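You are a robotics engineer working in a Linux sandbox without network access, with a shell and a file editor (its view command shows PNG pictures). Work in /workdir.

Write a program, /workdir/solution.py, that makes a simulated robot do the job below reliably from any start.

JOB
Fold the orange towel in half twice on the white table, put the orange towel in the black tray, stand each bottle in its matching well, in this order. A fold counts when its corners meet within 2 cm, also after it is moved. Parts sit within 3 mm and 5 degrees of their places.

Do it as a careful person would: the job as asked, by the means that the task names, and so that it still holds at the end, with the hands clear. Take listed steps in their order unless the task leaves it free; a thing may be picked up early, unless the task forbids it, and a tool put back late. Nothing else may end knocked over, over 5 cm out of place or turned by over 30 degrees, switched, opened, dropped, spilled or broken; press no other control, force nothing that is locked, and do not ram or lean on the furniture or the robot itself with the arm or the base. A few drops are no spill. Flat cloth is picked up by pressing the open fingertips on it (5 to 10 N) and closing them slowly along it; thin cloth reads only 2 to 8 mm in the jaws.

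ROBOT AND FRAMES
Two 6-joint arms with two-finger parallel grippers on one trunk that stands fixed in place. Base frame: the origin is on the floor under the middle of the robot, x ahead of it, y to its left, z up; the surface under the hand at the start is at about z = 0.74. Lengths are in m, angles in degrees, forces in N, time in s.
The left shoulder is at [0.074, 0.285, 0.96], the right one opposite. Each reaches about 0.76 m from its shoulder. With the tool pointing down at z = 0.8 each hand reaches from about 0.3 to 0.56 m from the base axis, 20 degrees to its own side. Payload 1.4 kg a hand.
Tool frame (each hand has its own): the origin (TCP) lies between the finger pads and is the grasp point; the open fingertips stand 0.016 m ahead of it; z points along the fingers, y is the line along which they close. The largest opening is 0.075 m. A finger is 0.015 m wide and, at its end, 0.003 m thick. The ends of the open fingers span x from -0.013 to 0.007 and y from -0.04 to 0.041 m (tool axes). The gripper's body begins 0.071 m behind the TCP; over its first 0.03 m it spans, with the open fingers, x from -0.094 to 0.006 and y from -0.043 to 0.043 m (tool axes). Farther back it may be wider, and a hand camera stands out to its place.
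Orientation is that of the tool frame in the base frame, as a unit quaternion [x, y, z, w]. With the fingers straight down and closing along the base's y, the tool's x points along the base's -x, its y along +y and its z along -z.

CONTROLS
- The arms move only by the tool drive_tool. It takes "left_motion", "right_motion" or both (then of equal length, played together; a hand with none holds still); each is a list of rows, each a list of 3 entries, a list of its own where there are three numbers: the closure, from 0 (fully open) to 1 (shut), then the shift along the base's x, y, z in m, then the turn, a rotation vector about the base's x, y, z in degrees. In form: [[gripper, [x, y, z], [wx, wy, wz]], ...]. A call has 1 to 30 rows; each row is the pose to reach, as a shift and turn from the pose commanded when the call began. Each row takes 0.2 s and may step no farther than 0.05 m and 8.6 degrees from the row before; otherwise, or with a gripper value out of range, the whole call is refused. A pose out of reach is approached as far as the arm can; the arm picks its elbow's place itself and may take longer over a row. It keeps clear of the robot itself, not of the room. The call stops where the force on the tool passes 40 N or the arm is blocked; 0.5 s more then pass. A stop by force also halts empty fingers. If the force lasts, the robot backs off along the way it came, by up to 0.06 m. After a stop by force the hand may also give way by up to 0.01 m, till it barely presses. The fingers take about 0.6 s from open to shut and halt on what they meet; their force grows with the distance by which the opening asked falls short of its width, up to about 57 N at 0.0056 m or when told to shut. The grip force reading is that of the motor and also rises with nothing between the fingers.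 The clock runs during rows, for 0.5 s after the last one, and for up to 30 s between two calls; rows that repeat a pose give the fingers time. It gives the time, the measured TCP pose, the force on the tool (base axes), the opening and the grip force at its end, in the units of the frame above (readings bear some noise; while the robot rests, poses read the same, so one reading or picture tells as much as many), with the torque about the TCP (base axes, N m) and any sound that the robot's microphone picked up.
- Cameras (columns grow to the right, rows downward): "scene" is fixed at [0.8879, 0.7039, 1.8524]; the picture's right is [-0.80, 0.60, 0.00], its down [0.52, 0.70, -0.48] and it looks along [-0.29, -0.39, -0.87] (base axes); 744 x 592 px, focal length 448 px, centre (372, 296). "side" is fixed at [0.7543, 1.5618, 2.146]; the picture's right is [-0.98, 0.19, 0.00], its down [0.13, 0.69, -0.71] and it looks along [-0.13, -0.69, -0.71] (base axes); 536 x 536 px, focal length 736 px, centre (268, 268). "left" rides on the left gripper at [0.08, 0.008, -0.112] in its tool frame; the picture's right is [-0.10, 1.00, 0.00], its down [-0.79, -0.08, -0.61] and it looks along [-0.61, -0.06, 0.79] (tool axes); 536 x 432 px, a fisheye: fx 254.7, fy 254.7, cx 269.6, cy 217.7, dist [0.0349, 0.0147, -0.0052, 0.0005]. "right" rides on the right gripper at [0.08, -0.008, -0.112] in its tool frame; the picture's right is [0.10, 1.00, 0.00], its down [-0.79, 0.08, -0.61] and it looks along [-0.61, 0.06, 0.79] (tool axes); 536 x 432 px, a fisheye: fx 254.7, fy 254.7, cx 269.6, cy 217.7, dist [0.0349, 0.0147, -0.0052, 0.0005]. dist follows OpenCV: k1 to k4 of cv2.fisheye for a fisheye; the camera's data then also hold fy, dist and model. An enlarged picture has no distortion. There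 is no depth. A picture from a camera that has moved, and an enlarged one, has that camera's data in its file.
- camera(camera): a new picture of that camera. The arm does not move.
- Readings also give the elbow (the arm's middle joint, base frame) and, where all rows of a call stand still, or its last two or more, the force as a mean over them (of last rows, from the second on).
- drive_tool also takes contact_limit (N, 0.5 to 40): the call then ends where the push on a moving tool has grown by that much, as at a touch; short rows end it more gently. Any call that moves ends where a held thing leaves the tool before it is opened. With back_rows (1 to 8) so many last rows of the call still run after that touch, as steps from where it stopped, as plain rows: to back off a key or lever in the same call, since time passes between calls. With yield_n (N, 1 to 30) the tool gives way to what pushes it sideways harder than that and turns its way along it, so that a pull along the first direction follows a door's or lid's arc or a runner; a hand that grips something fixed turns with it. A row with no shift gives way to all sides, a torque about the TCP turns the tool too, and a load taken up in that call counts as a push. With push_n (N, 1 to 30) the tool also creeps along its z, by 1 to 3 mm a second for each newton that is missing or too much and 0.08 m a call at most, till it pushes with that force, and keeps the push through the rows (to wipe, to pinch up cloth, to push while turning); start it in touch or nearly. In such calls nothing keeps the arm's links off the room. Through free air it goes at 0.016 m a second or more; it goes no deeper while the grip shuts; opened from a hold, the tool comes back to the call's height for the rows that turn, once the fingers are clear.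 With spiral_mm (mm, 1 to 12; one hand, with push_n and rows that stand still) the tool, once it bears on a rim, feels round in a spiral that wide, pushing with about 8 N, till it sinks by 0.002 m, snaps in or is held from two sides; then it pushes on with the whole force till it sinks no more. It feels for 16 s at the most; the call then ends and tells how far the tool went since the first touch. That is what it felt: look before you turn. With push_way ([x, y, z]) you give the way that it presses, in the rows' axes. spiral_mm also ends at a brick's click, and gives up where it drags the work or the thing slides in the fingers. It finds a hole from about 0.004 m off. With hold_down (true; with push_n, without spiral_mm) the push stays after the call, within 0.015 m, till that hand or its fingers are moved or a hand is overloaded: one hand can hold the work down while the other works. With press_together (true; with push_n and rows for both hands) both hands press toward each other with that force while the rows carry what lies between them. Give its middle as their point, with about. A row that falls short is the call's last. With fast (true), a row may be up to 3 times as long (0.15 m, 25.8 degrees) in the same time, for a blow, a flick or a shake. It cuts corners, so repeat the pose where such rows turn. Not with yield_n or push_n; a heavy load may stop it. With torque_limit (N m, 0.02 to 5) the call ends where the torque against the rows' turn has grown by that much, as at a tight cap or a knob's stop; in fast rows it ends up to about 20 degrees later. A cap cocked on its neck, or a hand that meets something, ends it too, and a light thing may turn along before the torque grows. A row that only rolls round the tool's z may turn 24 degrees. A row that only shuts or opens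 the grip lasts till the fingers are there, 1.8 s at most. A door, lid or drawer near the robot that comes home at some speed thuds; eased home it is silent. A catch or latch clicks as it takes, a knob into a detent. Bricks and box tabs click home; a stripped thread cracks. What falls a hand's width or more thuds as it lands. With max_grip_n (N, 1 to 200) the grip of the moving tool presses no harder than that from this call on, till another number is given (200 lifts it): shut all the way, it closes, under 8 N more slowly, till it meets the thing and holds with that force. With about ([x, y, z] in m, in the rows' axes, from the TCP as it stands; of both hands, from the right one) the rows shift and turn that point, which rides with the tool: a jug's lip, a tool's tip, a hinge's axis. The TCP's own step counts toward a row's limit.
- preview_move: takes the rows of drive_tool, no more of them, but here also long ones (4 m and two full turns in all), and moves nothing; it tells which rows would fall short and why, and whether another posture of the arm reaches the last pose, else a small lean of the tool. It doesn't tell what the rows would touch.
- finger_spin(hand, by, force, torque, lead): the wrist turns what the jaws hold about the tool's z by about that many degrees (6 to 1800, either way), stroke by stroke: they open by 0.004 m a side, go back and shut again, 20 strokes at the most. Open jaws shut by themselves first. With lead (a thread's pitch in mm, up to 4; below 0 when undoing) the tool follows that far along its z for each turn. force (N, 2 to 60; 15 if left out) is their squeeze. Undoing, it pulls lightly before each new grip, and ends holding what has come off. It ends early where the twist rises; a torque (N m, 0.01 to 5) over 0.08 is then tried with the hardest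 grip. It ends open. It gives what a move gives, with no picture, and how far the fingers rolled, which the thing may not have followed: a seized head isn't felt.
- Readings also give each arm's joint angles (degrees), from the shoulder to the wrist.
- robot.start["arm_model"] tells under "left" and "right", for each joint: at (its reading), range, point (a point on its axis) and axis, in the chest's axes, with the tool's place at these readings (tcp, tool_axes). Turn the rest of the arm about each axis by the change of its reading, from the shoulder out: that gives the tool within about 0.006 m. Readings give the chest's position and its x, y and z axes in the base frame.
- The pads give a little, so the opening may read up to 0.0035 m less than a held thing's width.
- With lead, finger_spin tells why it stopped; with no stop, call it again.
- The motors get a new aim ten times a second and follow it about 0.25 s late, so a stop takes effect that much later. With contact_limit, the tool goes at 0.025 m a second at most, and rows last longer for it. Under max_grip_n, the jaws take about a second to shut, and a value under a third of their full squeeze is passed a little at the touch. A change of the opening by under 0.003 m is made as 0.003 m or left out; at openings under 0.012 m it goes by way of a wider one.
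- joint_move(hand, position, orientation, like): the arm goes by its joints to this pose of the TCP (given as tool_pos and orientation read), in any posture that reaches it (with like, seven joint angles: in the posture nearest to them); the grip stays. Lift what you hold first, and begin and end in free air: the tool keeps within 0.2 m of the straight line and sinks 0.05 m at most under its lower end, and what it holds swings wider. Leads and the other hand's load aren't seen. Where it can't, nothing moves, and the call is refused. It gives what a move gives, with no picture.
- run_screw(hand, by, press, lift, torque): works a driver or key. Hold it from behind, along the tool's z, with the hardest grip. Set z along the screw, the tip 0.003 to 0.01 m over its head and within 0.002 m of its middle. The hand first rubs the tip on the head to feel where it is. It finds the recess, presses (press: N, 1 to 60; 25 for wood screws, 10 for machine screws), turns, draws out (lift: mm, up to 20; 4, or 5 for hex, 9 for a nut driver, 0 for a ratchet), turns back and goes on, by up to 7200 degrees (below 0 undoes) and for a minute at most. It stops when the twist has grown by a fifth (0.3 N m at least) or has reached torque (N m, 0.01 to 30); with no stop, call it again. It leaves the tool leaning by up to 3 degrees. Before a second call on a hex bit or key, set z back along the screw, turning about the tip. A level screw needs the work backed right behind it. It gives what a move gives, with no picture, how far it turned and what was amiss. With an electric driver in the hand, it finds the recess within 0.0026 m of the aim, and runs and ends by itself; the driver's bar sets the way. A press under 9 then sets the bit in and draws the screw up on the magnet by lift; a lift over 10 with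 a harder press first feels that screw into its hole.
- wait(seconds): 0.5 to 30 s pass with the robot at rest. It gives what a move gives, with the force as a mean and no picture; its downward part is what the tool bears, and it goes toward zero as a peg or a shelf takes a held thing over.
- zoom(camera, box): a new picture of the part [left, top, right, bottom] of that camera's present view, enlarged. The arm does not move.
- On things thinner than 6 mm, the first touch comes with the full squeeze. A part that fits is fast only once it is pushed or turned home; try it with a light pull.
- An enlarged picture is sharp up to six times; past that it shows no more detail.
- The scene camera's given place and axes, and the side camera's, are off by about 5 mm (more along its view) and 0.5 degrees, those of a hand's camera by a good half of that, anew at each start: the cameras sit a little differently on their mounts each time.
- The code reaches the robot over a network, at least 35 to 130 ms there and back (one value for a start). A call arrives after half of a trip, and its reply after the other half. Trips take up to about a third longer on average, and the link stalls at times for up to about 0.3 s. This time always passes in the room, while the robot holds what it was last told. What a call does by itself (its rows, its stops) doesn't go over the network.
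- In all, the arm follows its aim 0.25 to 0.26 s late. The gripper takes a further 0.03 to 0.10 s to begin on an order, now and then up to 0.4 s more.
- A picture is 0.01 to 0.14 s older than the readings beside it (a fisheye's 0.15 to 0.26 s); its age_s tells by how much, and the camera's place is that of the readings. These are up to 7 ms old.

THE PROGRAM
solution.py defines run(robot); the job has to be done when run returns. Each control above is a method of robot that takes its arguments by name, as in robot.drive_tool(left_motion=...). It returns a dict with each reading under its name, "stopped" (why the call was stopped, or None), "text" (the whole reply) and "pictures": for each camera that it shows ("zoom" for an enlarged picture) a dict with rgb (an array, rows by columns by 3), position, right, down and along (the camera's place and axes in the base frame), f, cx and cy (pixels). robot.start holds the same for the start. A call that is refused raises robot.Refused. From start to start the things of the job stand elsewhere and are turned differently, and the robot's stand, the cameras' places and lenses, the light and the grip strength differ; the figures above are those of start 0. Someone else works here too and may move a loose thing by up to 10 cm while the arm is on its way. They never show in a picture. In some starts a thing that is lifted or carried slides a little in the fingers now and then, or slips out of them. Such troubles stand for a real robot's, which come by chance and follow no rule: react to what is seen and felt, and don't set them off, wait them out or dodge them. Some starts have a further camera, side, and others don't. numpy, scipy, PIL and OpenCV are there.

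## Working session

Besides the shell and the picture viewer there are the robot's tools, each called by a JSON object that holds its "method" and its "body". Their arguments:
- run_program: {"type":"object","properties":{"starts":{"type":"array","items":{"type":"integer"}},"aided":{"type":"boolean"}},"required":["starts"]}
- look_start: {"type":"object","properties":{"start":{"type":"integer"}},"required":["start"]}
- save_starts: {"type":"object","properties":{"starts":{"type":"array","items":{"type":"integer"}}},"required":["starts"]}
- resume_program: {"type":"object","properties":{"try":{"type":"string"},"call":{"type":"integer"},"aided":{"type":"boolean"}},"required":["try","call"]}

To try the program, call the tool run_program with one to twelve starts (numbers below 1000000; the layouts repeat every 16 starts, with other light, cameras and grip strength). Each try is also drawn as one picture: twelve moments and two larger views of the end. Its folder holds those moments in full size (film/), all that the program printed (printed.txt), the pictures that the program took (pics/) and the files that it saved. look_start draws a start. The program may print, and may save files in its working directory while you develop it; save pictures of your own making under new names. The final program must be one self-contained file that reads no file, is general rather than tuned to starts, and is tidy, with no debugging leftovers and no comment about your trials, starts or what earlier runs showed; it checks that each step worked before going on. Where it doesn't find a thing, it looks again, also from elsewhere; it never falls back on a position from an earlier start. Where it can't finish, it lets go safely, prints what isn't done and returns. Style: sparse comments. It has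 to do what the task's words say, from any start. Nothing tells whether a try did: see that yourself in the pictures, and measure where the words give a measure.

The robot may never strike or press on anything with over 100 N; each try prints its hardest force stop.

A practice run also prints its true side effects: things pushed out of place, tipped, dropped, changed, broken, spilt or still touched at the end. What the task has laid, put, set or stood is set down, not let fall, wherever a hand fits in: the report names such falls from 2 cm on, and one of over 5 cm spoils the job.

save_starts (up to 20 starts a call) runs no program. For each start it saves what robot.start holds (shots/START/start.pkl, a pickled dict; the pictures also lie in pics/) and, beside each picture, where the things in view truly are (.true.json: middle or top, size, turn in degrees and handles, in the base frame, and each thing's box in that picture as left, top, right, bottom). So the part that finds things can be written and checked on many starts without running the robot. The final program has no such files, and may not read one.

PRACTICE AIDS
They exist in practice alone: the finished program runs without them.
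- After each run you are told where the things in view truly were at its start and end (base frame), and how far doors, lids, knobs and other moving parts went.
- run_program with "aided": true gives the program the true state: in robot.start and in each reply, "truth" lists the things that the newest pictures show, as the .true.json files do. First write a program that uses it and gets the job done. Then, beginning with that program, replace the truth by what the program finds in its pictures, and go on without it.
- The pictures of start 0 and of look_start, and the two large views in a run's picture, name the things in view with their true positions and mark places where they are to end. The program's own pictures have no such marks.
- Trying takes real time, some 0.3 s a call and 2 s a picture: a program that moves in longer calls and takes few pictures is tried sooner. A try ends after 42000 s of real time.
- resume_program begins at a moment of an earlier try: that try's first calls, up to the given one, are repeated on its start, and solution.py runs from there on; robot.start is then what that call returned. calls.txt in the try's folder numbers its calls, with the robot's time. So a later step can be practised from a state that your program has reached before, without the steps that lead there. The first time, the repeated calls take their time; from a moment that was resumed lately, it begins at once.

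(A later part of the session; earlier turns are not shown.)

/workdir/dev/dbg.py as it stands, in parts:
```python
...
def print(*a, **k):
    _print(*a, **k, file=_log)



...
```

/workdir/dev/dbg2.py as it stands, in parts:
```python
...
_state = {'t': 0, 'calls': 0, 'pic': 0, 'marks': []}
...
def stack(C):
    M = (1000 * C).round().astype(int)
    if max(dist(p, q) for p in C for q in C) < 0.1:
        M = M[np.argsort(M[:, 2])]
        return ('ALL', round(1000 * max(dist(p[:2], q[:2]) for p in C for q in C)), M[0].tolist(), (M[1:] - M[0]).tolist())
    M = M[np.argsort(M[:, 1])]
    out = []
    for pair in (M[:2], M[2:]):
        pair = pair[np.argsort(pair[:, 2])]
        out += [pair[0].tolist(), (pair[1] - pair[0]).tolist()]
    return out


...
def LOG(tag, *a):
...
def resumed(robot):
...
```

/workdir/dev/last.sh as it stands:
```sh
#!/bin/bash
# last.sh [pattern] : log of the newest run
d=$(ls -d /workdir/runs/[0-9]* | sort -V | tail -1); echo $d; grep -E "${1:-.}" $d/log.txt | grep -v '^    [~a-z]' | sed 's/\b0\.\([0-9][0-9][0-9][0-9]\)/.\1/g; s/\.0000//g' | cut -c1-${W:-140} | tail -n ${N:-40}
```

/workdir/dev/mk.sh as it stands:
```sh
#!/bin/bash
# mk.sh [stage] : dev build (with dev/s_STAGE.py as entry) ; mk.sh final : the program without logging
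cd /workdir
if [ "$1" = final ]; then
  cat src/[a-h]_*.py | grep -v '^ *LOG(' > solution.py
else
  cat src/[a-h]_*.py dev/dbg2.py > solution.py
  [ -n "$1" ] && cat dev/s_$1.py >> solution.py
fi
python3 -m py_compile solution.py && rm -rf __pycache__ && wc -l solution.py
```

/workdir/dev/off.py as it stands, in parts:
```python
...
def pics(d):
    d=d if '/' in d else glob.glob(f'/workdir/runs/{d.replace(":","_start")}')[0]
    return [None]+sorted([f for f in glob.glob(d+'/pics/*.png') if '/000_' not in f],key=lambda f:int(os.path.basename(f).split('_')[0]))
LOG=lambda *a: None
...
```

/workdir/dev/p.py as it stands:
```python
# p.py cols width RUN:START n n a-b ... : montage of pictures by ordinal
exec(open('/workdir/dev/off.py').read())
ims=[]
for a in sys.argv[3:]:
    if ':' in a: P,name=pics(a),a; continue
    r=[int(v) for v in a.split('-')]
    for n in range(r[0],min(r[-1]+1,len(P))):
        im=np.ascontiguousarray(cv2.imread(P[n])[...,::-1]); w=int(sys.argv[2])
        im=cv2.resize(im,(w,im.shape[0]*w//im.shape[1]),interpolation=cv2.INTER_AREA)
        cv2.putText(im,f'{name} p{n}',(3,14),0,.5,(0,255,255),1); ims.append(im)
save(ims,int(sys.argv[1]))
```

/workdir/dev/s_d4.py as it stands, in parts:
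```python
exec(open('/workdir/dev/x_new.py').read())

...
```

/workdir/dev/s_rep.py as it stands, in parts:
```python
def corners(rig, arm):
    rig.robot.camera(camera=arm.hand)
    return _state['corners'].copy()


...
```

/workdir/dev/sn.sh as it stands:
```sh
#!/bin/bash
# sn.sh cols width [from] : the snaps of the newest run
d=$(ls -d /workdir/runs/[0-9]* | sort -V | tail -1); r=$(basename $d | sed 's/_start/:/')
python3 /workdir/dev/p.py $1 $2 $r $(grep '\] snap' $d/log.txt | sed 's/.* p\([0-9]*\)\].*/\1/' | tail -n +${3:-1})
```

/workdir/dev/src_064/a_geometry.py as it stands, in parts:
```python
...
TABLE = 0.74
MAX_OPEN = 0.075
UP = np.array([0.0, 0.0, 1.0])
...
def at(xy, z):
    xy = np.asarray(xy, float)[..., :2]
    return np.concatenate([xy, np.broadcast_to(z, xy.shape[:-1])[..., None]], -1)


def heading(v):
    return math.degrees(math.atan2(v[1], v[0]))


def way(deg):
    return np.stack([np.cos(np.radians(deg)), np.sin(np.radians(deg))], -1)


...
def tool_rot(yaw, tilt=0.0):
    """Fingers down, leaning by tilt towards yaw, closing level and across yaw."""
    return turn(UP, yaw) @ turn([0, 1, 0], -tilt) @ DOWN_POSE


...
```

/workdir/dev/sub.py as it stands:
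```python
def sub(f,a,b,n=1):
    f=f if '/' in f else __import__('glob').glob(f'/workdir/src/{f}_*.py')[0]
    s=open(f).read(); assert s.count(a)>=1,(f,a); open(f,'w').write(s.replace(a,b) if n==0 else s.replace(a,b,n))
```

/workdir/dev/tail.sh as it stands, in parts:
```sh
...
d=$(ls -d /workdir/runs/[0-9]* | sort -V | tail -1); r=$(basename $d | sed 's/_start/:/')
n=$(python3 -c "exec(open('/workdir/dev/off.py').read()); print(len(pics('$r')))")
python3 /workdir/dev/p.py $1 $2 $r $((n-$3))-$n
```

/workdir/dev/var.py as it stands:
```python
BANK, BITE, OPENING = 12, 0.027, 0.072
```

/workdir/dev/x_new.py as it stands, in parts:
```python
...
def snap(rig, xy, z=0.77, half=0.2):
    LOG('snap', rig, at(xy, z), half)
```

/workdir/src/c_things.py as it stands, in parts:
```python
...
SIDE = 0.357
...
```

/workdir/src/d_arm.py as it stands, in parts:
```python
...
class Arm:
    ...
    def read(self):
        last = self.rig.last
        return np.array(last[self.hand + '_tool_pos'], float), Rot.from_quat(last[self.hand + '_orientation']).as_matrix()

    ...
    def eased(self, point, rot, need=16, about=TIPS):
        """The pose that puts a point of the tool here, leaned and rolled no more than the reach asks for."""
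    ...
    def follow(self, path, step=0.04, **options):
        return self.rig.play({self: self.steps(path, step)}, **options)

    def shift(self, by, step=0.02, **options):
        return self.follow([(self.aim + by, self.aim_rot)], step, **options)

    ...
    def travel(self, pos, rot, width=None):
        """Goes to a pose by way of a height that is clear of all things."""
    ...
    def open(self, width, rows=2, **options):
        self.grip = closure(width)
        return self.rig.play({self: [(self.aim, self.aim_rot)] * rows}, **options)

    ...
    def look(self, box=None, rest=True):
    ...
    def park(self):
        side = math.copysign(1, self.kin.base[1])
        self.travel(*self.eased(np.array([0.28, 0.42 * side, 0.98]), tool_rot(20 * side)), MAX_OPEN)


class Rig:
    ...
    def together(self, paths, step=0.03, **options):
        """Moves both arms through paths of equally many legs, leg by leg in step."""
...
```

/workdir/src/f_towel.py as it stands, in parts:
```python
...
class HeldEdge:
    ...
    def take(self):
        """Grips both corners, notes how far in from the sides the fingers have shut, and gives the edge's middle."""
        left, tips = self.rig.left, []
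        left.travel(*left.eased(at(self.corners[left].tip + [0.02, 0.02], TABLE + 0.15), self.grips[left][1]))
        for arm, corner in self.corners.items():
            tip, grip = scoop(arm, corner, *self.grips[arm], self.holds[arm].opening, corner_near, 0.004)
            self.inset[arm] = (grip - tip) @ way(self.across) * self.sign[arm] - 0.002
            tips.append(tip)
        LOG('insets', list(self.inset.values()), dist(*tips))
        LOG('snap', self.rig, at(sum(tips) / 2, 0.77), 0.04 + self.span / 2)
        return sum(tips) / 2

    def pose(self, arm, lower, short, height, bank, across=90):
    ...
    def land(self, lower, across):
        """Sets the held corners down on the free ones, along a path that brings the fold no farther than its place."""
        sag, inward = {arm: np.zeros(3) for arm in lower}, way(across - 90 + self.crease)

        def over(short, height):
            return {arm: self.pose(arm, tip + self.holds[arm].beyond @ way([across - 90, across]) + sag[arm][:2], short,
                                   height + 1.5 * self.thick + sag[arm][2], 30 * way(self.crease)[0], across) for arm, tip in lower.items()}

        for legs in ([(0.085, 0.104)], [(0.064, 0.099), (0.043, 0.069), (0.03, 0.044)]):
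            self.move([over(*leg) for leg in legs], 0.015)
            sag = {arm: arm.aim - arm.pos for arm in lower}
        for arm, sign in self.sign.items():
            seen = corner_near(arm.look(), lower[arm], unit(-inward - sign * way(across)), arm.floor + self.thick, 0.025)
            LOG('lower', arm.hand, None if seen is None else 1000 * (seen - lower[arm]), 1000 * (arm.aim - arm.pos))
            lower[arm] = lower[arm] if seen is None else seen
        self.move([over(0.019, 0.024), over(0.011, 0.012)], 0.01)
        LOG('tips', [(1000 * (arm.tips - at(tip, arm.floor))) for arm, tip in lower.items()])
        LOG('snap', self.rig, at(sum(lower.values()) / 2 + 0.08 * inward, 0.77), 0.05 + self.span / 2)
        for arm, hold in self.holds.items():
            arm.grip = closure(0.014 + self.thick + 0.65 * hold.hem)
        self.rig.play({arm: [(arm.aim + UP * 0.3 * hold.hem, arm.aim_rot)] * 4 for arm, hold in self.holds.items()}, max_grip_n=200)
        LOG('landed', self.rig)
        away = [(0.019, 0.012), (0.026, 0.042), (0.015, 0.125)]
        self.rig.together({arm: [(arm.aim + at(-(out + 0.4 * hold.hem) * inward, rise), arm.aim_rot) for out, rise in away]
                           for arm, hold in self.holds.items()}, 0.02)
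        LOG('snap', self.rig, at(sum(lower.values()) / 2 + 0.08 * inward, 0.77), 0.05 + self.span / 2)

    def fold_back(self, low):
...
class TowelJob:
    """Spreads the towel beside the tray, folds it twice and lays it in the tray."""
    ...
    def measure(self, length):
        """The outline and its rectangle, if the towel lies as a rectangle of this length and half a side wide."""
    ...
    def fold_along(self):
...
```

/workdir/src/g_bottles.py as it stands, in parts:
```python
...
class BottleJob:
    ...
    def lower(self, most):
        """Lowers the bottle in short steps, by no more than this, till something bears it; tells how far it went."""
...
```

View /tmp/m.png

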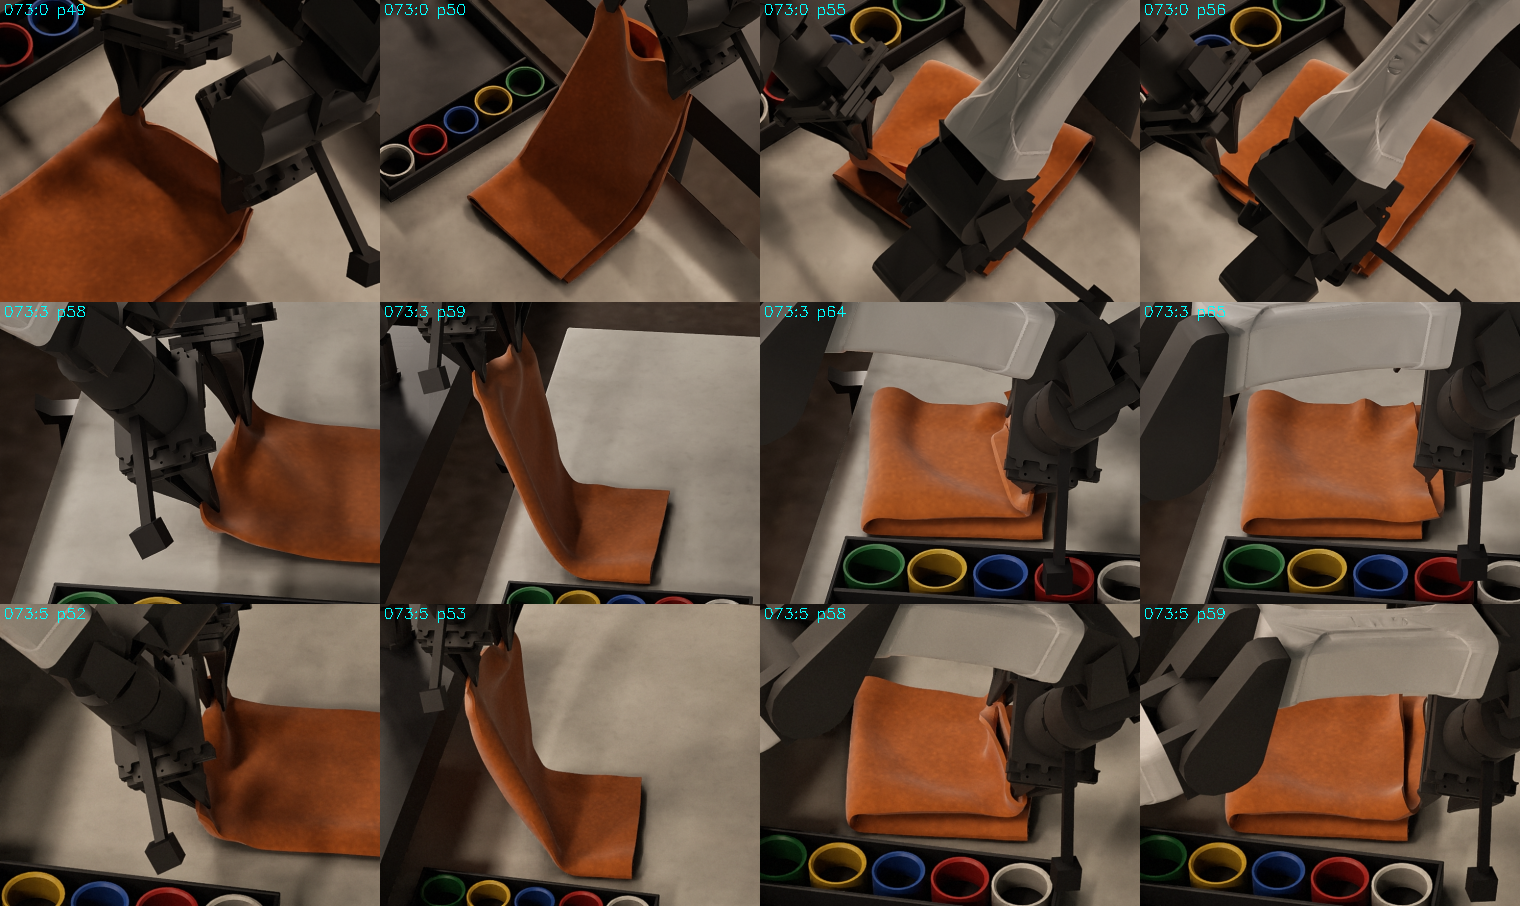

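```bash
cd /workdir; ls runs/073_start5/pics | tail -4; python3 - <<'E'
exec(open('dev/sub.py').read())
sub('dev/dbg2.py',"""    M = (1000 * C).round().astype(int)
""","""    M = (1000 * C).round().astype(int)
    print('   raw', M.tolist(), file=_log)
""")
E
python3 dev/p.py 4 380 073:5 50 51 56 57 60 61 62 63; grep -E "shape" runs/073_start5/log.txt | tail -5 | cut -c1-120
```

```text
316_right.json
316_right.png
317_zoom.json
317_zoom.png
[100 p23] shape 0.8266 0.1264 (((329 477) (338 124) (683 170) (674 516)) 0.9400)
[172 p41] shape 0.4842 0.0000 (((333 380) (339 30) (344 20) (330 377)) 0.5100)
[183 p44] shape 0.4743 0.0000 (((705 238) (363 222) (353 215) (702 241)) 0.5000)
[242 p61] shape 0.2555 0.0000 (((407 199) (413 204) (388 196) (405 203)) 0.2700)
[253 p64] shape 0.2591 0.0000 (((397 199) (403 203) (379 197) (395 202)) 0.2700)
```

View /tmp/m.png

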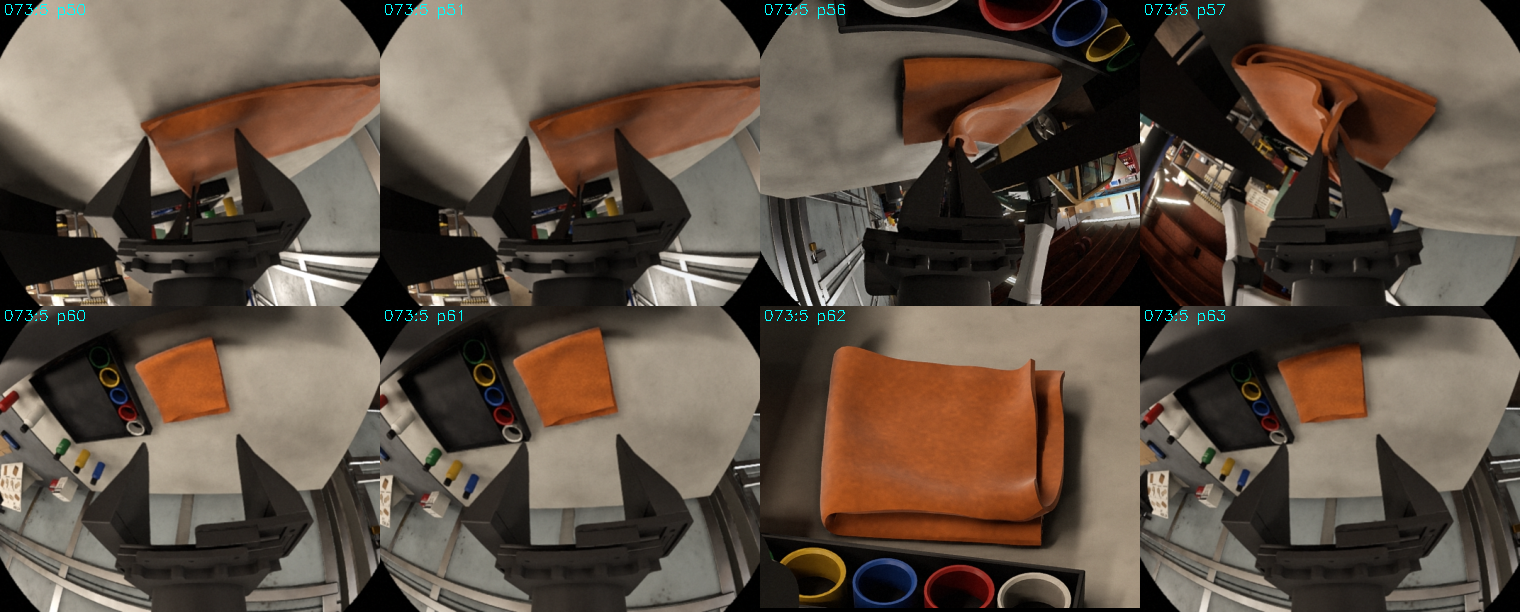

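```bash
cd /workdir; cat > dev/s_f3.py <<'E'
exec(open('/workdir/dev/var.py').read())


def stage(robot):
    rig, tray = resumed(robot)
    job = TowelJob(rig, tray)
    job.middle = np.array([0.53, job.low[1] + 0.09])
    LOG('stage', 'fold_along')
    job.fold_along()
    LOG('stage', 'stow')
    job.measure(SIDE / 2)
    side_view(rig.left, job.middle)


def side_view(arm, middle):
    arm.travel(*arm.eased(at(middle + [0, 0.11], TABLE + 0.06), tool_rot(-90, 15)), MAX_OPEN)
    arm.look([100, 60, 440, 260])
_state['close'] = True
E
echo > dev/var.py; python3 - <<'E'
exec(open('dev/sub.py').read())
sub('f',"        LOG('snap', self.rig, at(sum(tips) / 2, 0.77), 0.04 + self.span / 2)\n","        LOG('snap', self.rig, at(sum(tips) / 2, 0.77), 0.04 + self.span / 2)\n        LOG('landed', self.rig, 0)\n")
E
dev/mk.sh f3; grep -n "p44\]\|p45\]" runs/073_start5/log.txt | cut -c1-60; sed -n 178,186p runs/073_start5/calls.txt
```

```text
1912 solution.py
67:[183 p44] shape 0.4743 0.0000 (((705 238) (363 222) (353 
68:[183 p44] oblong (0.1785 0.3611) 0.9379 95.5360
69:[184 p45] snap (353 215 743) (10 7 12) (702 241 743) (3 -
70:[184 p45] stage take2
178 268.2 s drive_tool
179 269.3 s wait
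180 269.3 s camera
181 271.2 s drive_tool
182 272.3 s wait
183 272.4 s camera
184 272.5 s zoom
185 274.7 s drive_tool
186 279.7 s drive_tool
```

{"method": "resume_program", "body": {"try": "073_start5", "call": 184, "aided": true}}

```text
start 5: the program ran to its end; ended at 363 s after 71 calls; force stops 0; side effects: none; picture: runs/074_start5/film.png
truly, at the start (base frame, m): orange towel middle [0.368, 0.237, 0.761], its own corners [[0.336, 0.307, 0.743], [0.25, 0.215, 0.743], [0.524, 0.147, 0.746], [0.393, 0.35, 0.746]], 30% lying open; white table top [0.5, 0.015, 0.74], turned -90.0 degrees; black tray top [0.32, -0.208, 0.744], turned -90.0 degrees; glaze bottle middle [0.297, -0.411, 0.795], turned -22.0 degrees; polish bottle middle [0.202, -0.494, 0.795], turned -43.0 degrees; sealant bottle middle [0.614, -0.326, 0.79], turned 104.0 degrees; compound bottle middle [0.535, -0.355, 0.79], turned 24.0 degrees; wax bottle middle [0.464, -0.414, 0.785], turned -92.0 degrees; black tray middle [0.32, -0.175, 0.755], turned -90.0 degrees; timing belt middle [0.38, -0.835, 0.751], turned 0.0 degrees
truly, at the end (base frame, m): orange towel middle [0.332, 0.106, 0.753], its own corners [[0.41, 0.194, 0.748], [0.415, 0.197, 0.761], [0.396, 0.189, 0.774], [0.407, 0.198, 0.743]], 27% lying open; white table top [0.5, 0.015, 0.74], turned -90.0 degrees; black tray top [0.32, -0.208, 0.744], turned -90.0 degrees; glaze bottle middle [0.297, -0.411, 0.795], turned -22.0 degrees; polish bottle middle [0.202, -0.494, 0.795], turned -43.0 degrees; sealant bottle middle [0.614, -0.326, 0.79], turned 104.0 degrees; compound bottle middle [0.535, -0.355, 0.79], turned 24.0 degrees; wax bottle middle [0.464, -0.414, 0.785], turned -92.0 degrees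; black tray middle [0.32, -0.175, 0.755], turned -90.0 degrees
```

```bash
cd /workdir; dev/last.sh 'raw|held|landed|shut|edge|crash|Error'; python3 dev/p.py 4 380 074:5 $(grep -E 'landed' runs/074_start5/log.txt | sed 's/.* p\([0-9]*\)\].*/\1/' | head -1) $(grep -E 'landed' runs/074_start5/log.txt | sed 's/.* p\([0-9]*\)\].*/\1/' | tail -1 | awk '{print $1-1}') $(grep -E 'end' runs/074_start5/log.txt | sed 's/.* p\([0-9]*\)\].*/\1/' | awk '{print $1-1, $1}')
```

```text
/workdir/runs/074_start5
   raw [[705, 238, 748], [363, 222, 755], [353, 215, 743], [702, 241, 743]]
[22 p6] shut right [ 9.1 13.2  9.5] (-1.2000 -.1000 3.7000)
[23 p6] held right .0040
[32 p8] shut left [15.4 -8.7  7. ] (-1.9000 .1000 5.5000)
[33 p8] held left .0090
   raw [[684, 248, 749], [364, 214, 779], [373, 206, 766], [682, 252, 743]]
[36 p10] landed .0224 .0227
   raw [[410, 193, 749], [237, 198, 955], [243, 190, 941], [408, 197, 743]]
[44 p13] edge .1867 100.3590
   raw [[410, 193, 749], [364, 189, 781], [361, 181, 766], [408, 197, 743]]
[57 p18] landed .0159 .0243
   raw [[410, 194, 748], [415, 197, 761], [396, 189, 774], [407, 198, 743]]
   raw [[410, 194, 748], [415, 197, 761], [396, 189, 774], [407, 198, 743]]
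```

View /tmp/m.png

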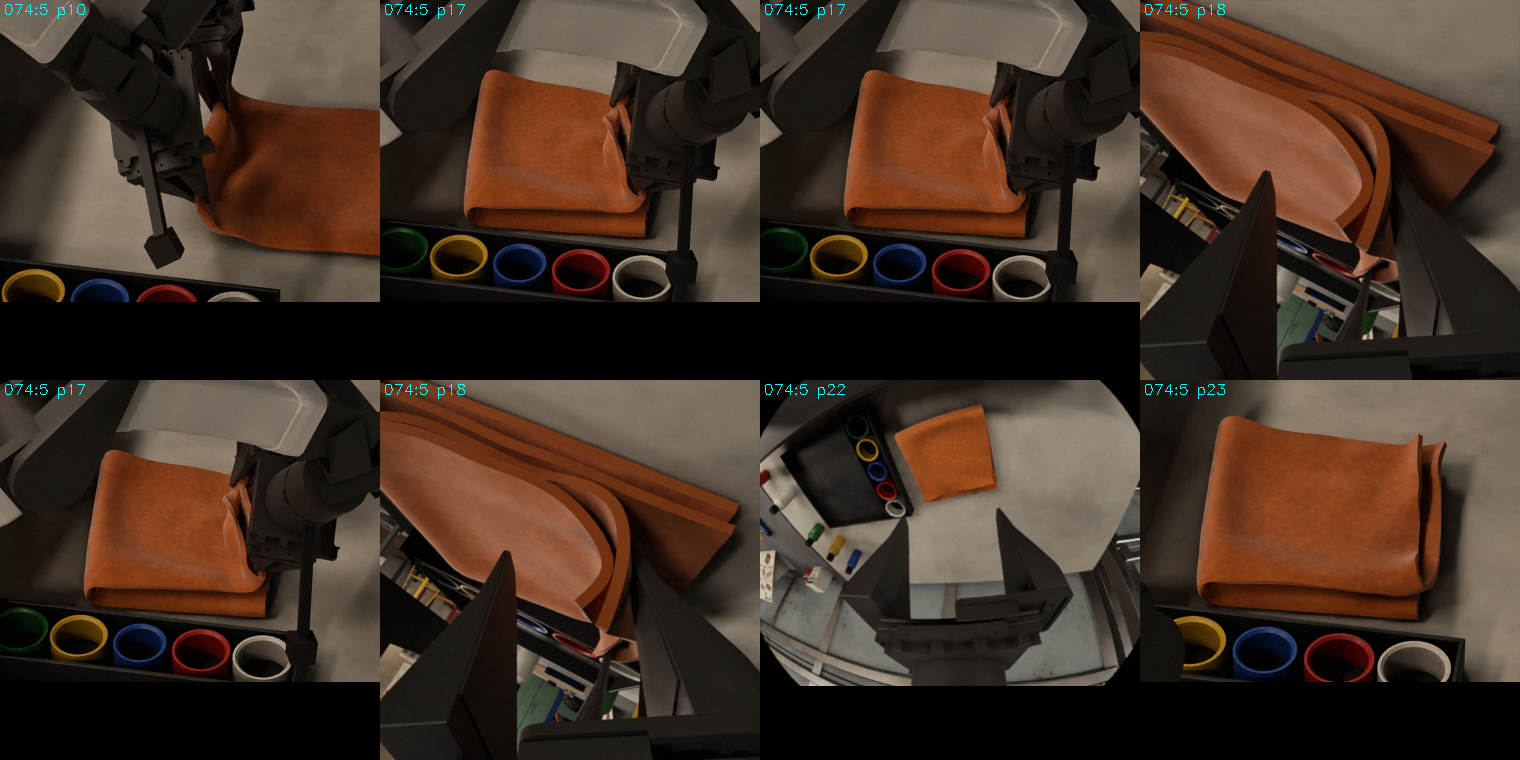

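```bash
cd /workdir; cat > dev/s_ir.py <<'E'
exec(open('/workdir/dev/x_new.py').read())


def stage(robot):
    rig, tray = resumed(robot)
    job = TowelJob(rig, tray)
    job.middle = np.array([0.33, 0.106])
    shape, box = job.measure(SIDE / 2)
    FL, FR = box[2], box[3]
    across = heading(FL - FR)
    u, v = way(across - 90), way(across)
    L, R = rig.left, rig.right
    mid = box.mean(0)
    def put(arm, xy, z, yaw, first=False):
        pose = arm.eased(at(xy, z), tool_rot(yaw, 20))
        if first:
            arm.travel(*pose, 0.0 if arm is L else 0.0)
        else:
            arm.follow([pose], 0.008)
    L.park()
    p = FR - 0.018 * u + 0.016 * v
    put(R, p, TABLE + 0.07, across, True)
    sag = (R.aim - R.pos)[:2]
    put(R, p + sag, TABLE + 0.004, across)
    LOG('press', R.tips, R.force); snap(rig, mid, 0.76, 0.13)
    put(R, p + sag, TABLE + 0.07, across); snap(rig, mid, 0.76, 0.13)
    put(R, p + sag, TABLE + 0.004, across)
    q = FL - 0.09 * u - 0.02 * v
    put(L, q, TABLE + 0.07, across - 180, True)
    sag = (L.aim - L.pos)[:2]
    put(L, q + sag, TABLE + 0.011, across - 180)
    LOG('press', L.tips, L.force); snap(rig, mid, 0.76, 0.13)
    put(L, q + sag + 0.07 * u, TABLE + 0.011, across - 180)
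    LOG('press', L.tips, L.force); snap(rig, mid, 0.76, 0.13)
    put(L, q + sag + 0.07 * u, TABLE + 0.07, across - 180)
    R.shift(UP * 0.08); R.park(); L.park()
    snap(rig, mid, 0.76, 0.13)
E
dev/mk.sh ir; tail -3 runs/074_start5/calls.txt
```

```text
1931 solution.py
253 361.4 s drive_tool
254 362.4 s wait
255 362.5 s zoom
```

{"method": "resume_program", "body": {"try": "074_start5", "call": 252, "aided": true}}

```text
start 5: the program ran to its end; ended at 401 s after 25 calls; force stops 0; side effects: none; picture: runs/075_start5/film.png
truly, at the start (base frame, m): orange towel middle [0.368, 0.237, 0.761], its own corners [[0.336, 0.307, 0.743], [0.25, 0.215, 0.743], [0.524, 0.147, 0.746], [0.393, 0.35, 0.746]], 30% lying open; white table top [0.5, 0.015, 0.74], turned -90.0 degrees; black tray top [0.32, -0.208, 0.744], turned -90.0 degrees; glaze bottle middle [0.297, -0.411, 0.795], turned -22.0 degrees; polish bottle middle [0.202, -0.494, 0.795], turned -43.0 degrees; sealant bottle middle [0.614, -0.326, 0.79], turned 104.0 degrees; compound bottle middle [0.535, -0.355, 0.79], turned 24.0 degrees; wax bottle middle [0.464, -0.414, 0.785], turned -92.0 degrees; black tray middle [0.32, -0.175, 0.755], turned -90.0 degrees; timing belt middle [0.38, -0.835, 0.751], turned 0.0 degrees
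truly, at the end (base frame, m): orange towel middle [0.366, 0.119, 0.752], its own corners [[0.472, 0.17, 0.748], [0.478, 0.171, 0.761], [0.457, 0.174, 0.773], [0.471, 0.175, 0.743]], 26% lying open; white table top [0.5, 0.015, 0.74], turned -90.0 degrees; black tray top [0.32, -0.208, 0.744], turned -90.0 degrees; glaze bottle middle [0.297, -0.411, 0.795], turned -22.0 degrees; polish bottle middle [0.202, -0.494, 0.795], turned -43.0 degrees; sealant bottle middle [0.614, -0.326, 0.79], turned 104.0 degrees; compound bottle middle [0.535, -0.355, 0.79], turned 24.0 degrees; wax bottle middle [0.464, -0.414, 0.785], turned -92.0 degrees; black tray middle [0.32, -0.175, 0.755], turned -90.0 degrees
```

```bash
cd /workdir; dev/last.sh 'raw|press|crash|Error'; ls runs/075_start5/pics/*.png | head -3; python3 dev/p.py 3 420 075:5 3-9
```

```text
/workdir/runs/075_start5
   raw [[410, 194, 748], [415, 197, 761], [396, 189, 774], [407, 198, 743]]
[10 p3] press [.4237 .0434 .7561] [ 0.1 -0.9  3.3]
   raw [[410, 194, 748], [415, 197, 761], [395, 190, 774], [407, 198, 743]]
   raw [[410, 194, 748], [415, 197, 761], [395, 190, 774], [407, 198, 743]]
[16 p5] press [.3366 .1804 .7528] [-1.  -0.6  3.8]
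   raw [[410, 194, 748], [415, 197, 761], [393, 191, 775], [407, 198, 743]]
[18 p6] press [.4001 .1858 .7522] [-2.8 -0.7  1.2]
   raw [[472, 170, 748], [477, 170, 762], [456, 174, 774], [471, 174, 743]]
   raw [[472, 170, 748], [478, 171, 761], [457, 174, 773], [471, 175, 743]]
runs/075_start5/pics/290_zoom.png
runs/075_start5/pics/294_left.png
runs/075_start5/pics/297_left.png
```

View /tmp/m.png

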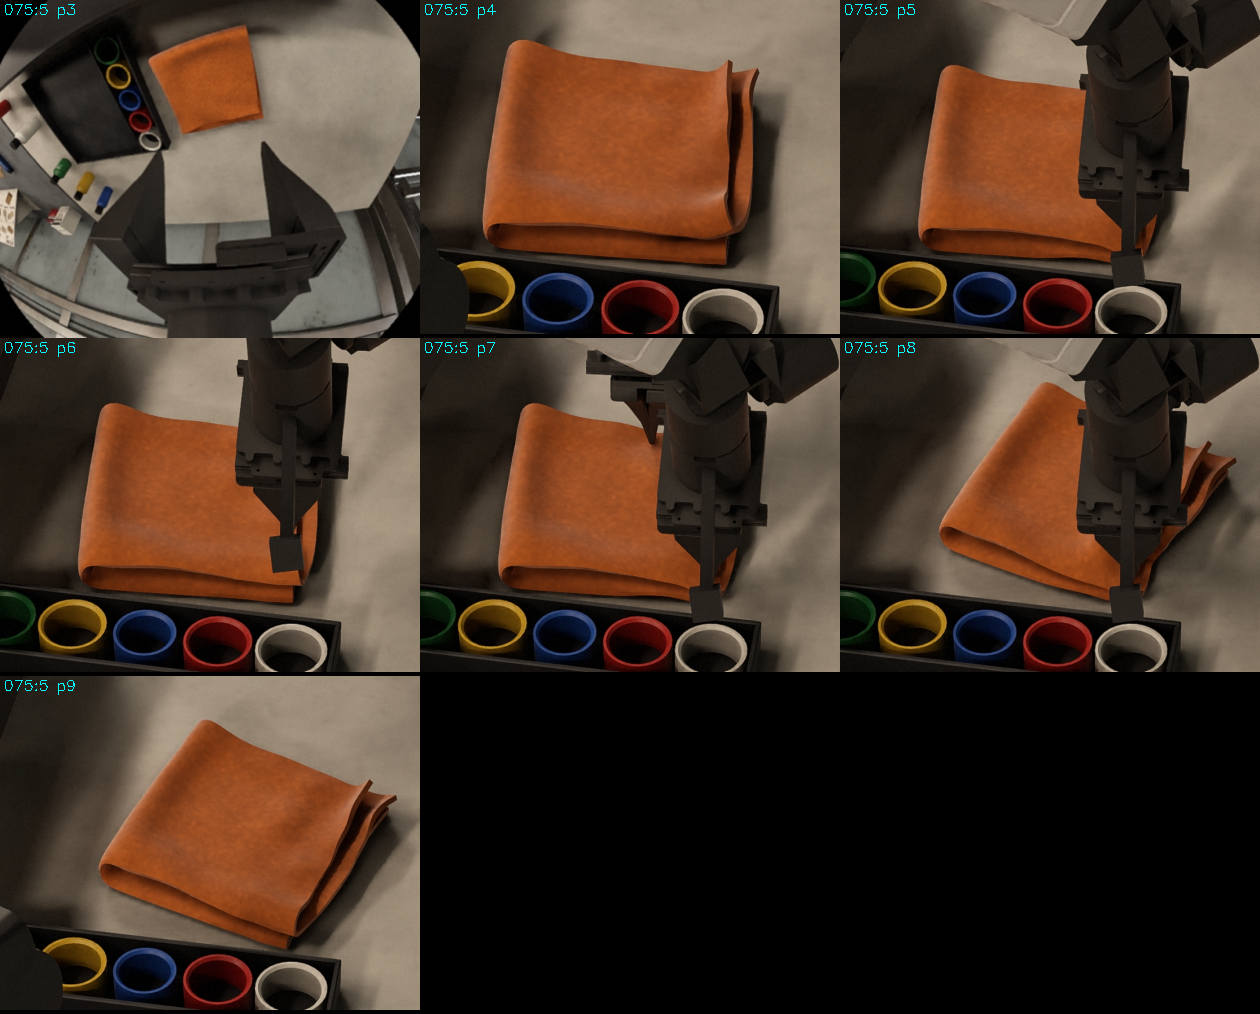

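```bash
cd /workdir; python3 - <<'E'
exec(open('dev/sub.py').read())
sub('f',"""        away = [(0.019, 0.012), (0.026, 0.042), (0.015, 0.125)]
        self.rig.together({arm: [(arm.aim + at(-(out + 0.4 * hold.hem) * inward, rise), arm.aim_rot) for out, rise in away]
                           for arm, hold in self.holds.items()}, 0.02)
        LOG('snap', self.rig, at(sum(lower.values()) / 2 + 0.08 * inward, 0.77), 0.05 + self.span / 2)
""","""        self.rig.together({arm: [(arm.aim + at(-(out + 0.4 * hold.hem) * inward, rise), arm.aim_rot) for out, rise in ((0.019, 0.012), (0.026, 0.06))]
                           for arm, hold in self.holds.items()}, 0.02)
        LOG('snap', self.rig, at(sum(lower.values()) / 2 + 0.08 * inward, 0.77), 0.05 + self.span / 2)
        self.smooth(lower, across)
        LOG('snap', self.rig, at(sum(lower.values()) / 2 + 0.08 * inward, 0.77), 0.05 + self.span / 2)

    def smooth(self, lower, across):
        \"\"\"Strokes out the kinks that the fingers have left in the corners.\"\"\"
        inward, top = way(across - 90 + self.crease), 2 * self.thick + 0.002
        legs = [(0.045, top + 0.06), (0.045, top + 0.008), (0.014, top + 0.004), (0.014, top - 0.022), (0.014, top - 0.022), (0.014, top + 0.1)]
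        for arm in lower:
            arm.grip = 1.0
        self.rig.together({arm: [arm.eased(at(tip + short * inward + 0.02 * self.sign[arm] * way(across), arm.floor + height),
                                           tool_rot(across + self.holds[arm].yaw, self.holds[arm].tilt)) for short, height in legs]
                           for arm, tip in lower.items()}, 0.015)
        for arm in lower:
            arm.grip = 0.0
""")
sub('dev/s_f3.py',"    side_view(rig.left, job.middle)\n","")
sub('dev/s_f3.py',"_state['close'] = True","")
sub('dev/off.py',"""    return [None]+sorted([f for f in glob.glob(d+'/pics/*.png') if '/000_' not in f],key=lambda f:int(os.path.basename(f).split('_')[0]))""",
"""    P=sorted([f for f in glob.glob(d+'/pics/*.png') if '/000_' not in f],key=lambda f:int(os.path.basename(f).split('_')[0]))
    import re; n=int(re.findall(r'^\\[\\d+ p(\\d+)\\]',open(d+'/log.txt').read(),re.M)[-1]) if os.path.exists(d+'/log.txt') else len(P)
    return [None]+P[max(0,len(P)-n):]""")
E
dev/mk.sh f3
```

```text
1924 solution.py
```

{"method": "resume_program", "body": {"try": "073_start5", "call": 184, "aided": true}}

```text
start 5: the program ran to its end; ended at 362 s after 69 calls; force stops 0; side effects: none; picture: runs/076_start5/film.png
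truly, at the start (base frame, m): orange towel middle [0.368, 0.237, 0.761], its own corners [[0.336, 0.307, 0.743], [0.25, 0.215, 0.743], [0.524, 0.147, 0.746], [0.393, 0.35, 0.746]], 30% lying open; white table top [0.5, 0.015, 0.74], turned -90.0 degrees; black tray top [0.32, -0.208, 0.744], turned -90.0 degrees; glaze bottle middle [0.297, -0.411, 0.795], turned -22.0 degrees; polish bottle middle [0.202, -0.494, 0.795], turned -43.0 degrees; sealant bottle middle [0.614, -0.326, 0.79], turned 104.0 degrees; compound bottle middle [0.535, -0.355, 0.79], turned 24.0 degrees; wax bottle middle [0.464, -0.414, 0.785], turned -92.0 degrees; black tray middle [0.32, -0.175, 0.755], turned -90.0 degrees; timing belt middle [0.38, -0.835, 0.751], turned 0.0 degrees
truly, at the end (base frame, m): orange towel middle [0.331, 0.111, 0.753], its own corners [[0.405, 0.202, 0.748], [0.412, 0.205, 0.761], [0.394, 0.198, 0.769], [0.402, 0.205, 0.743]], 27% lying open; white table top [0.5, 0.015, 0.74], turned -90.0 degrees; black tray top [0.32, -0.208, 0.744], turned -90.0 degrees; glaze bottle middle [0.297, -0.411, 0.795], turned -22.0 degrees; polish bottle middle [0.202, -0.494, 0.795], turned -43.0 degrees; sealant bottle middle [0.614, -0.326, 0.79], turned 104.0 degrees; compound bottle middle [0.535, -0.355, 0.79], turned 24.0 degrees; wax bottle middle [0.464, -0.414, 0.785], turned -92.0 degrees; black tray middle [0.32, -0.175, 0.755], turned -90.0 degrees
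```

```bash
cd /workdir; dev/last.sh 'raw|held|edge|crash|Error|call'; dev/sn.sh 3 400 5
```

```text
/workdir/runs/076_start5
   raw [[705, 238, 748], [363, 222, 755], [353, 215, 743], [702, 241, 743]]
[23 p6] held right .0040
[38 p9] held left .0082
   raw [[683, 249, 748], [369, 215, 778], [372, 206, 763], [680, 252, 743]]
   raw [[405, 201, 748], [242, 201, 958], [243, 193, 943], [402, 205, 743]]
[47 p13] edge .1875 101.6367
   raw [[405, 202, 749], [365, 198, 780], [360, 188, 768], [402, 205, 743]]
[57 p16] call right astray [ -6.1  -1.4 -45.2] .1000 right hand out of reach, approached as far as the arm can: row 3 (row 3: the arm can't 
[57 p16] call left astray [ -6.6  -2.2 -34.7] .2000 right hand out of reach, approached as far as the arm can: row 3 (row 3: the arm can't t
   raw [[405, 202, 748], [412, 205, 762], [388, 196, 775], [402, 205, 743]]
   raw [[405, 202, 748], [412, 205, 761], [394, 198, 769], [402, 205, 743]]
   raw [[405, 202, 748], [412, 205, 761], [394, 198, 769], [402, 205, 743]]
```

View /tmp/m.png

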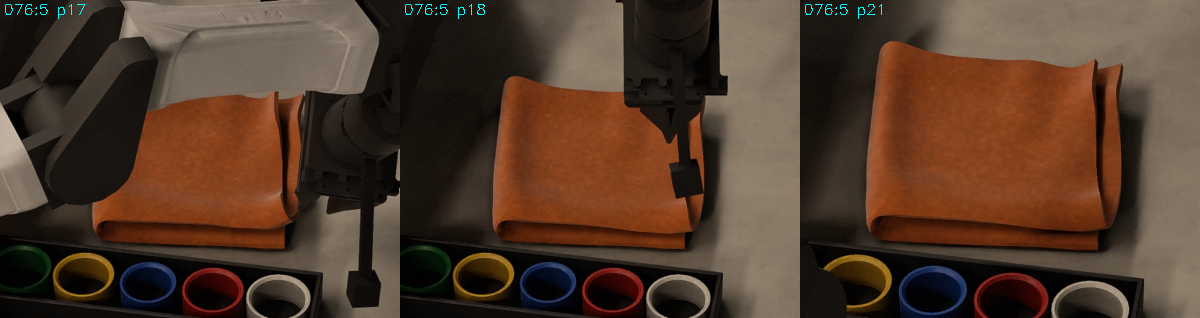

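```bash
cd /workdir; grep 'call right' runs/076_start5/log.txt | cut -c40-330; for s in 2 7 4 13; do echo == $s; sed -n '/stage fold1/,/stage fold_along/p' runs/073_start$s/log.txt | grep -E 'held|shut|insets|snap|edge|tips|call|lower' | sed 's/\b0\.\([0-9][0-9][0-9][0-9]\)/.\1/g' | cut -c1-125 | head -17; done
```

```text
 -45.2] 0.1000 right hand out of reach, approached as far as the arm can: row 3 (row 3: the arm can't take that pose from this posture; short by 0.015 m and 0.0 degrees)
== 2
[93 p22] shut right [5.  6.9 7. ] (-.6000 -.4000 3.6000)
[94 p22] held right .0027
[103 p24] shut left [7.3 2.8 3.9] (-1.3000 .1000 6.3000)
[104 p24] held left .0043
[104 p24] insets (.0194 .0190) .3613
[105 p25] snap (653 296 749) (-317 -122 18) (345 517 743) (193 116 4)
[110 p26] snap (353 261 743) (81 -69 123) (498 572 743) (-36 -50 58)
[112 p27] lower right [0.31   .1889] ()
[116 p28] snap (353 261 743) (80 -68 124) (459 603 743) (-2 -79 60)
[118 p29] lower right [0.31   .1889] ()
[122 p30] snap (354 263 743) (80 -71 124) (467 604 743) (-10 -80 60)
[124 p31] lower right [0.31   .1889] ()
== 7
[122 p27] shut right [-0.1  5.6  2.4] (-.7000 -1.4000 3.4000)
[123 p27] held right .0000
[140 p30] shut right [2.4 6.6 2.6] (-.7000 -1.5000 3.5000)
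[141 p30] held right .0015
[155 p33] shut left [1.0763 .0364 .8279] (-2.2000 .1000 5.8000)
[156 p33] held left .0025
[156 p33] insets (.0197 .0209) .3583
[157 p34] snap (680 217 746) (-327 -44 17) (612 520 743) (-254 2 20)
[162 p35] snap (310 138 743) (122 1 123) (321 496 743) (121 -20 110)
[164 p36] lower right [0.31  0.133] (([.3121 .1364] 1.0000))
[166 p37] lower left [0.31 0.49] (([.3136 .5015] 1.0000))
[166 p37] edge .3651 89.7602
[167 p37] call right  [.1016 1.119  1.3073] .9000 stopped in row 4 (left hand): the held thing left the tool; the commanded p
[167 p37] call left  [-0.6 -0.8 -1.9] .7000 stopped in row 4 (left hand): the held thing left the tool; the commanded pose is
== 4
[169 p34] shut right [ 5.4 -0.1  3.7] (-.4000 -.6000 4.1000)
[170 p34] held right .0037
[179 p36] shut left [3.8 1.9 1.9] (-1.4000 .9000 4.3000)
[180 p36] held left .0027
[180 p36] insets (.0133 .0188) .3528
[181 p37] snap (712 47 750) (-324 14 9) (752 396 743) (-345 14 22)
[186 p38] snap (434 5 743) (61 31 115) (382 358 744) (119 23 112)
[188 p39] lower right [.3696 .0424] ()
[192 p40] snap (431 7 743) (66 30 116) (395 362 744) (107 20 111)
[194 p41] lower right [.3696 .0424] ()
[198 p42] snap (433 4 743) (63 33 115) (399 360 744) (101 21 110)
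[200 p43] lower right [.3696 .0424] ()
== 13
[112 p24] shut right [3.4 4.3 1.3] (-.5000 -1.2000 2.9000)
[113 p24] held right .0025
[122 p26] shut left [6.8 1.3 2.9] (-.3000 -1.4000 3.7000)
[123 p26] held left .0039
[123 p26] insets (.0170 .0204) .3541
[124 p27] snap (765 194 744) (-326 -94 28) (700 527 743) (-286 -83 20)
[129 p28] snap (378 70 743) (101 -32 133) (443 405 743) (50 -27 115)
[131 p29] lower right [.3701 0.036 ] (([.3898 .0709] 1.0000))
[133 p30] lower left [.3701 0.393 ] (([.4283 .4077] .0000))
[137 p31] snap (383 64 743) (92 -25 134) (429 417 743) (63 -40 113)
[139 p32] lower right [.3701 0.036 ] (([.3953 .0644] 1.0000))
[141 p33] lower left [.3701 0.393 ] (([.4294 .4209] 1.0000))
[141 p33] edge .3581 84.5291
[145 p34] lower right [-1.2484  .3509] [-0.2 -1.9 -3.6]
[147 p35] lower left [-2.   0.9] [1.7 0.8 0.1]
[148 p35] tips ([19.7 25.9 16.7] [  7.6 -13.8  18.5])
[149 p36] snap (382 65 743) (12 6 30) (427 417 743) (11 1 17)
```

```bash
cd /workdir; python3 dev/p.py 4 380 073:2 19 25 26 27 073:4 31 37 38 39 073:13 21 27 28 37
```

```text
(no output)
```

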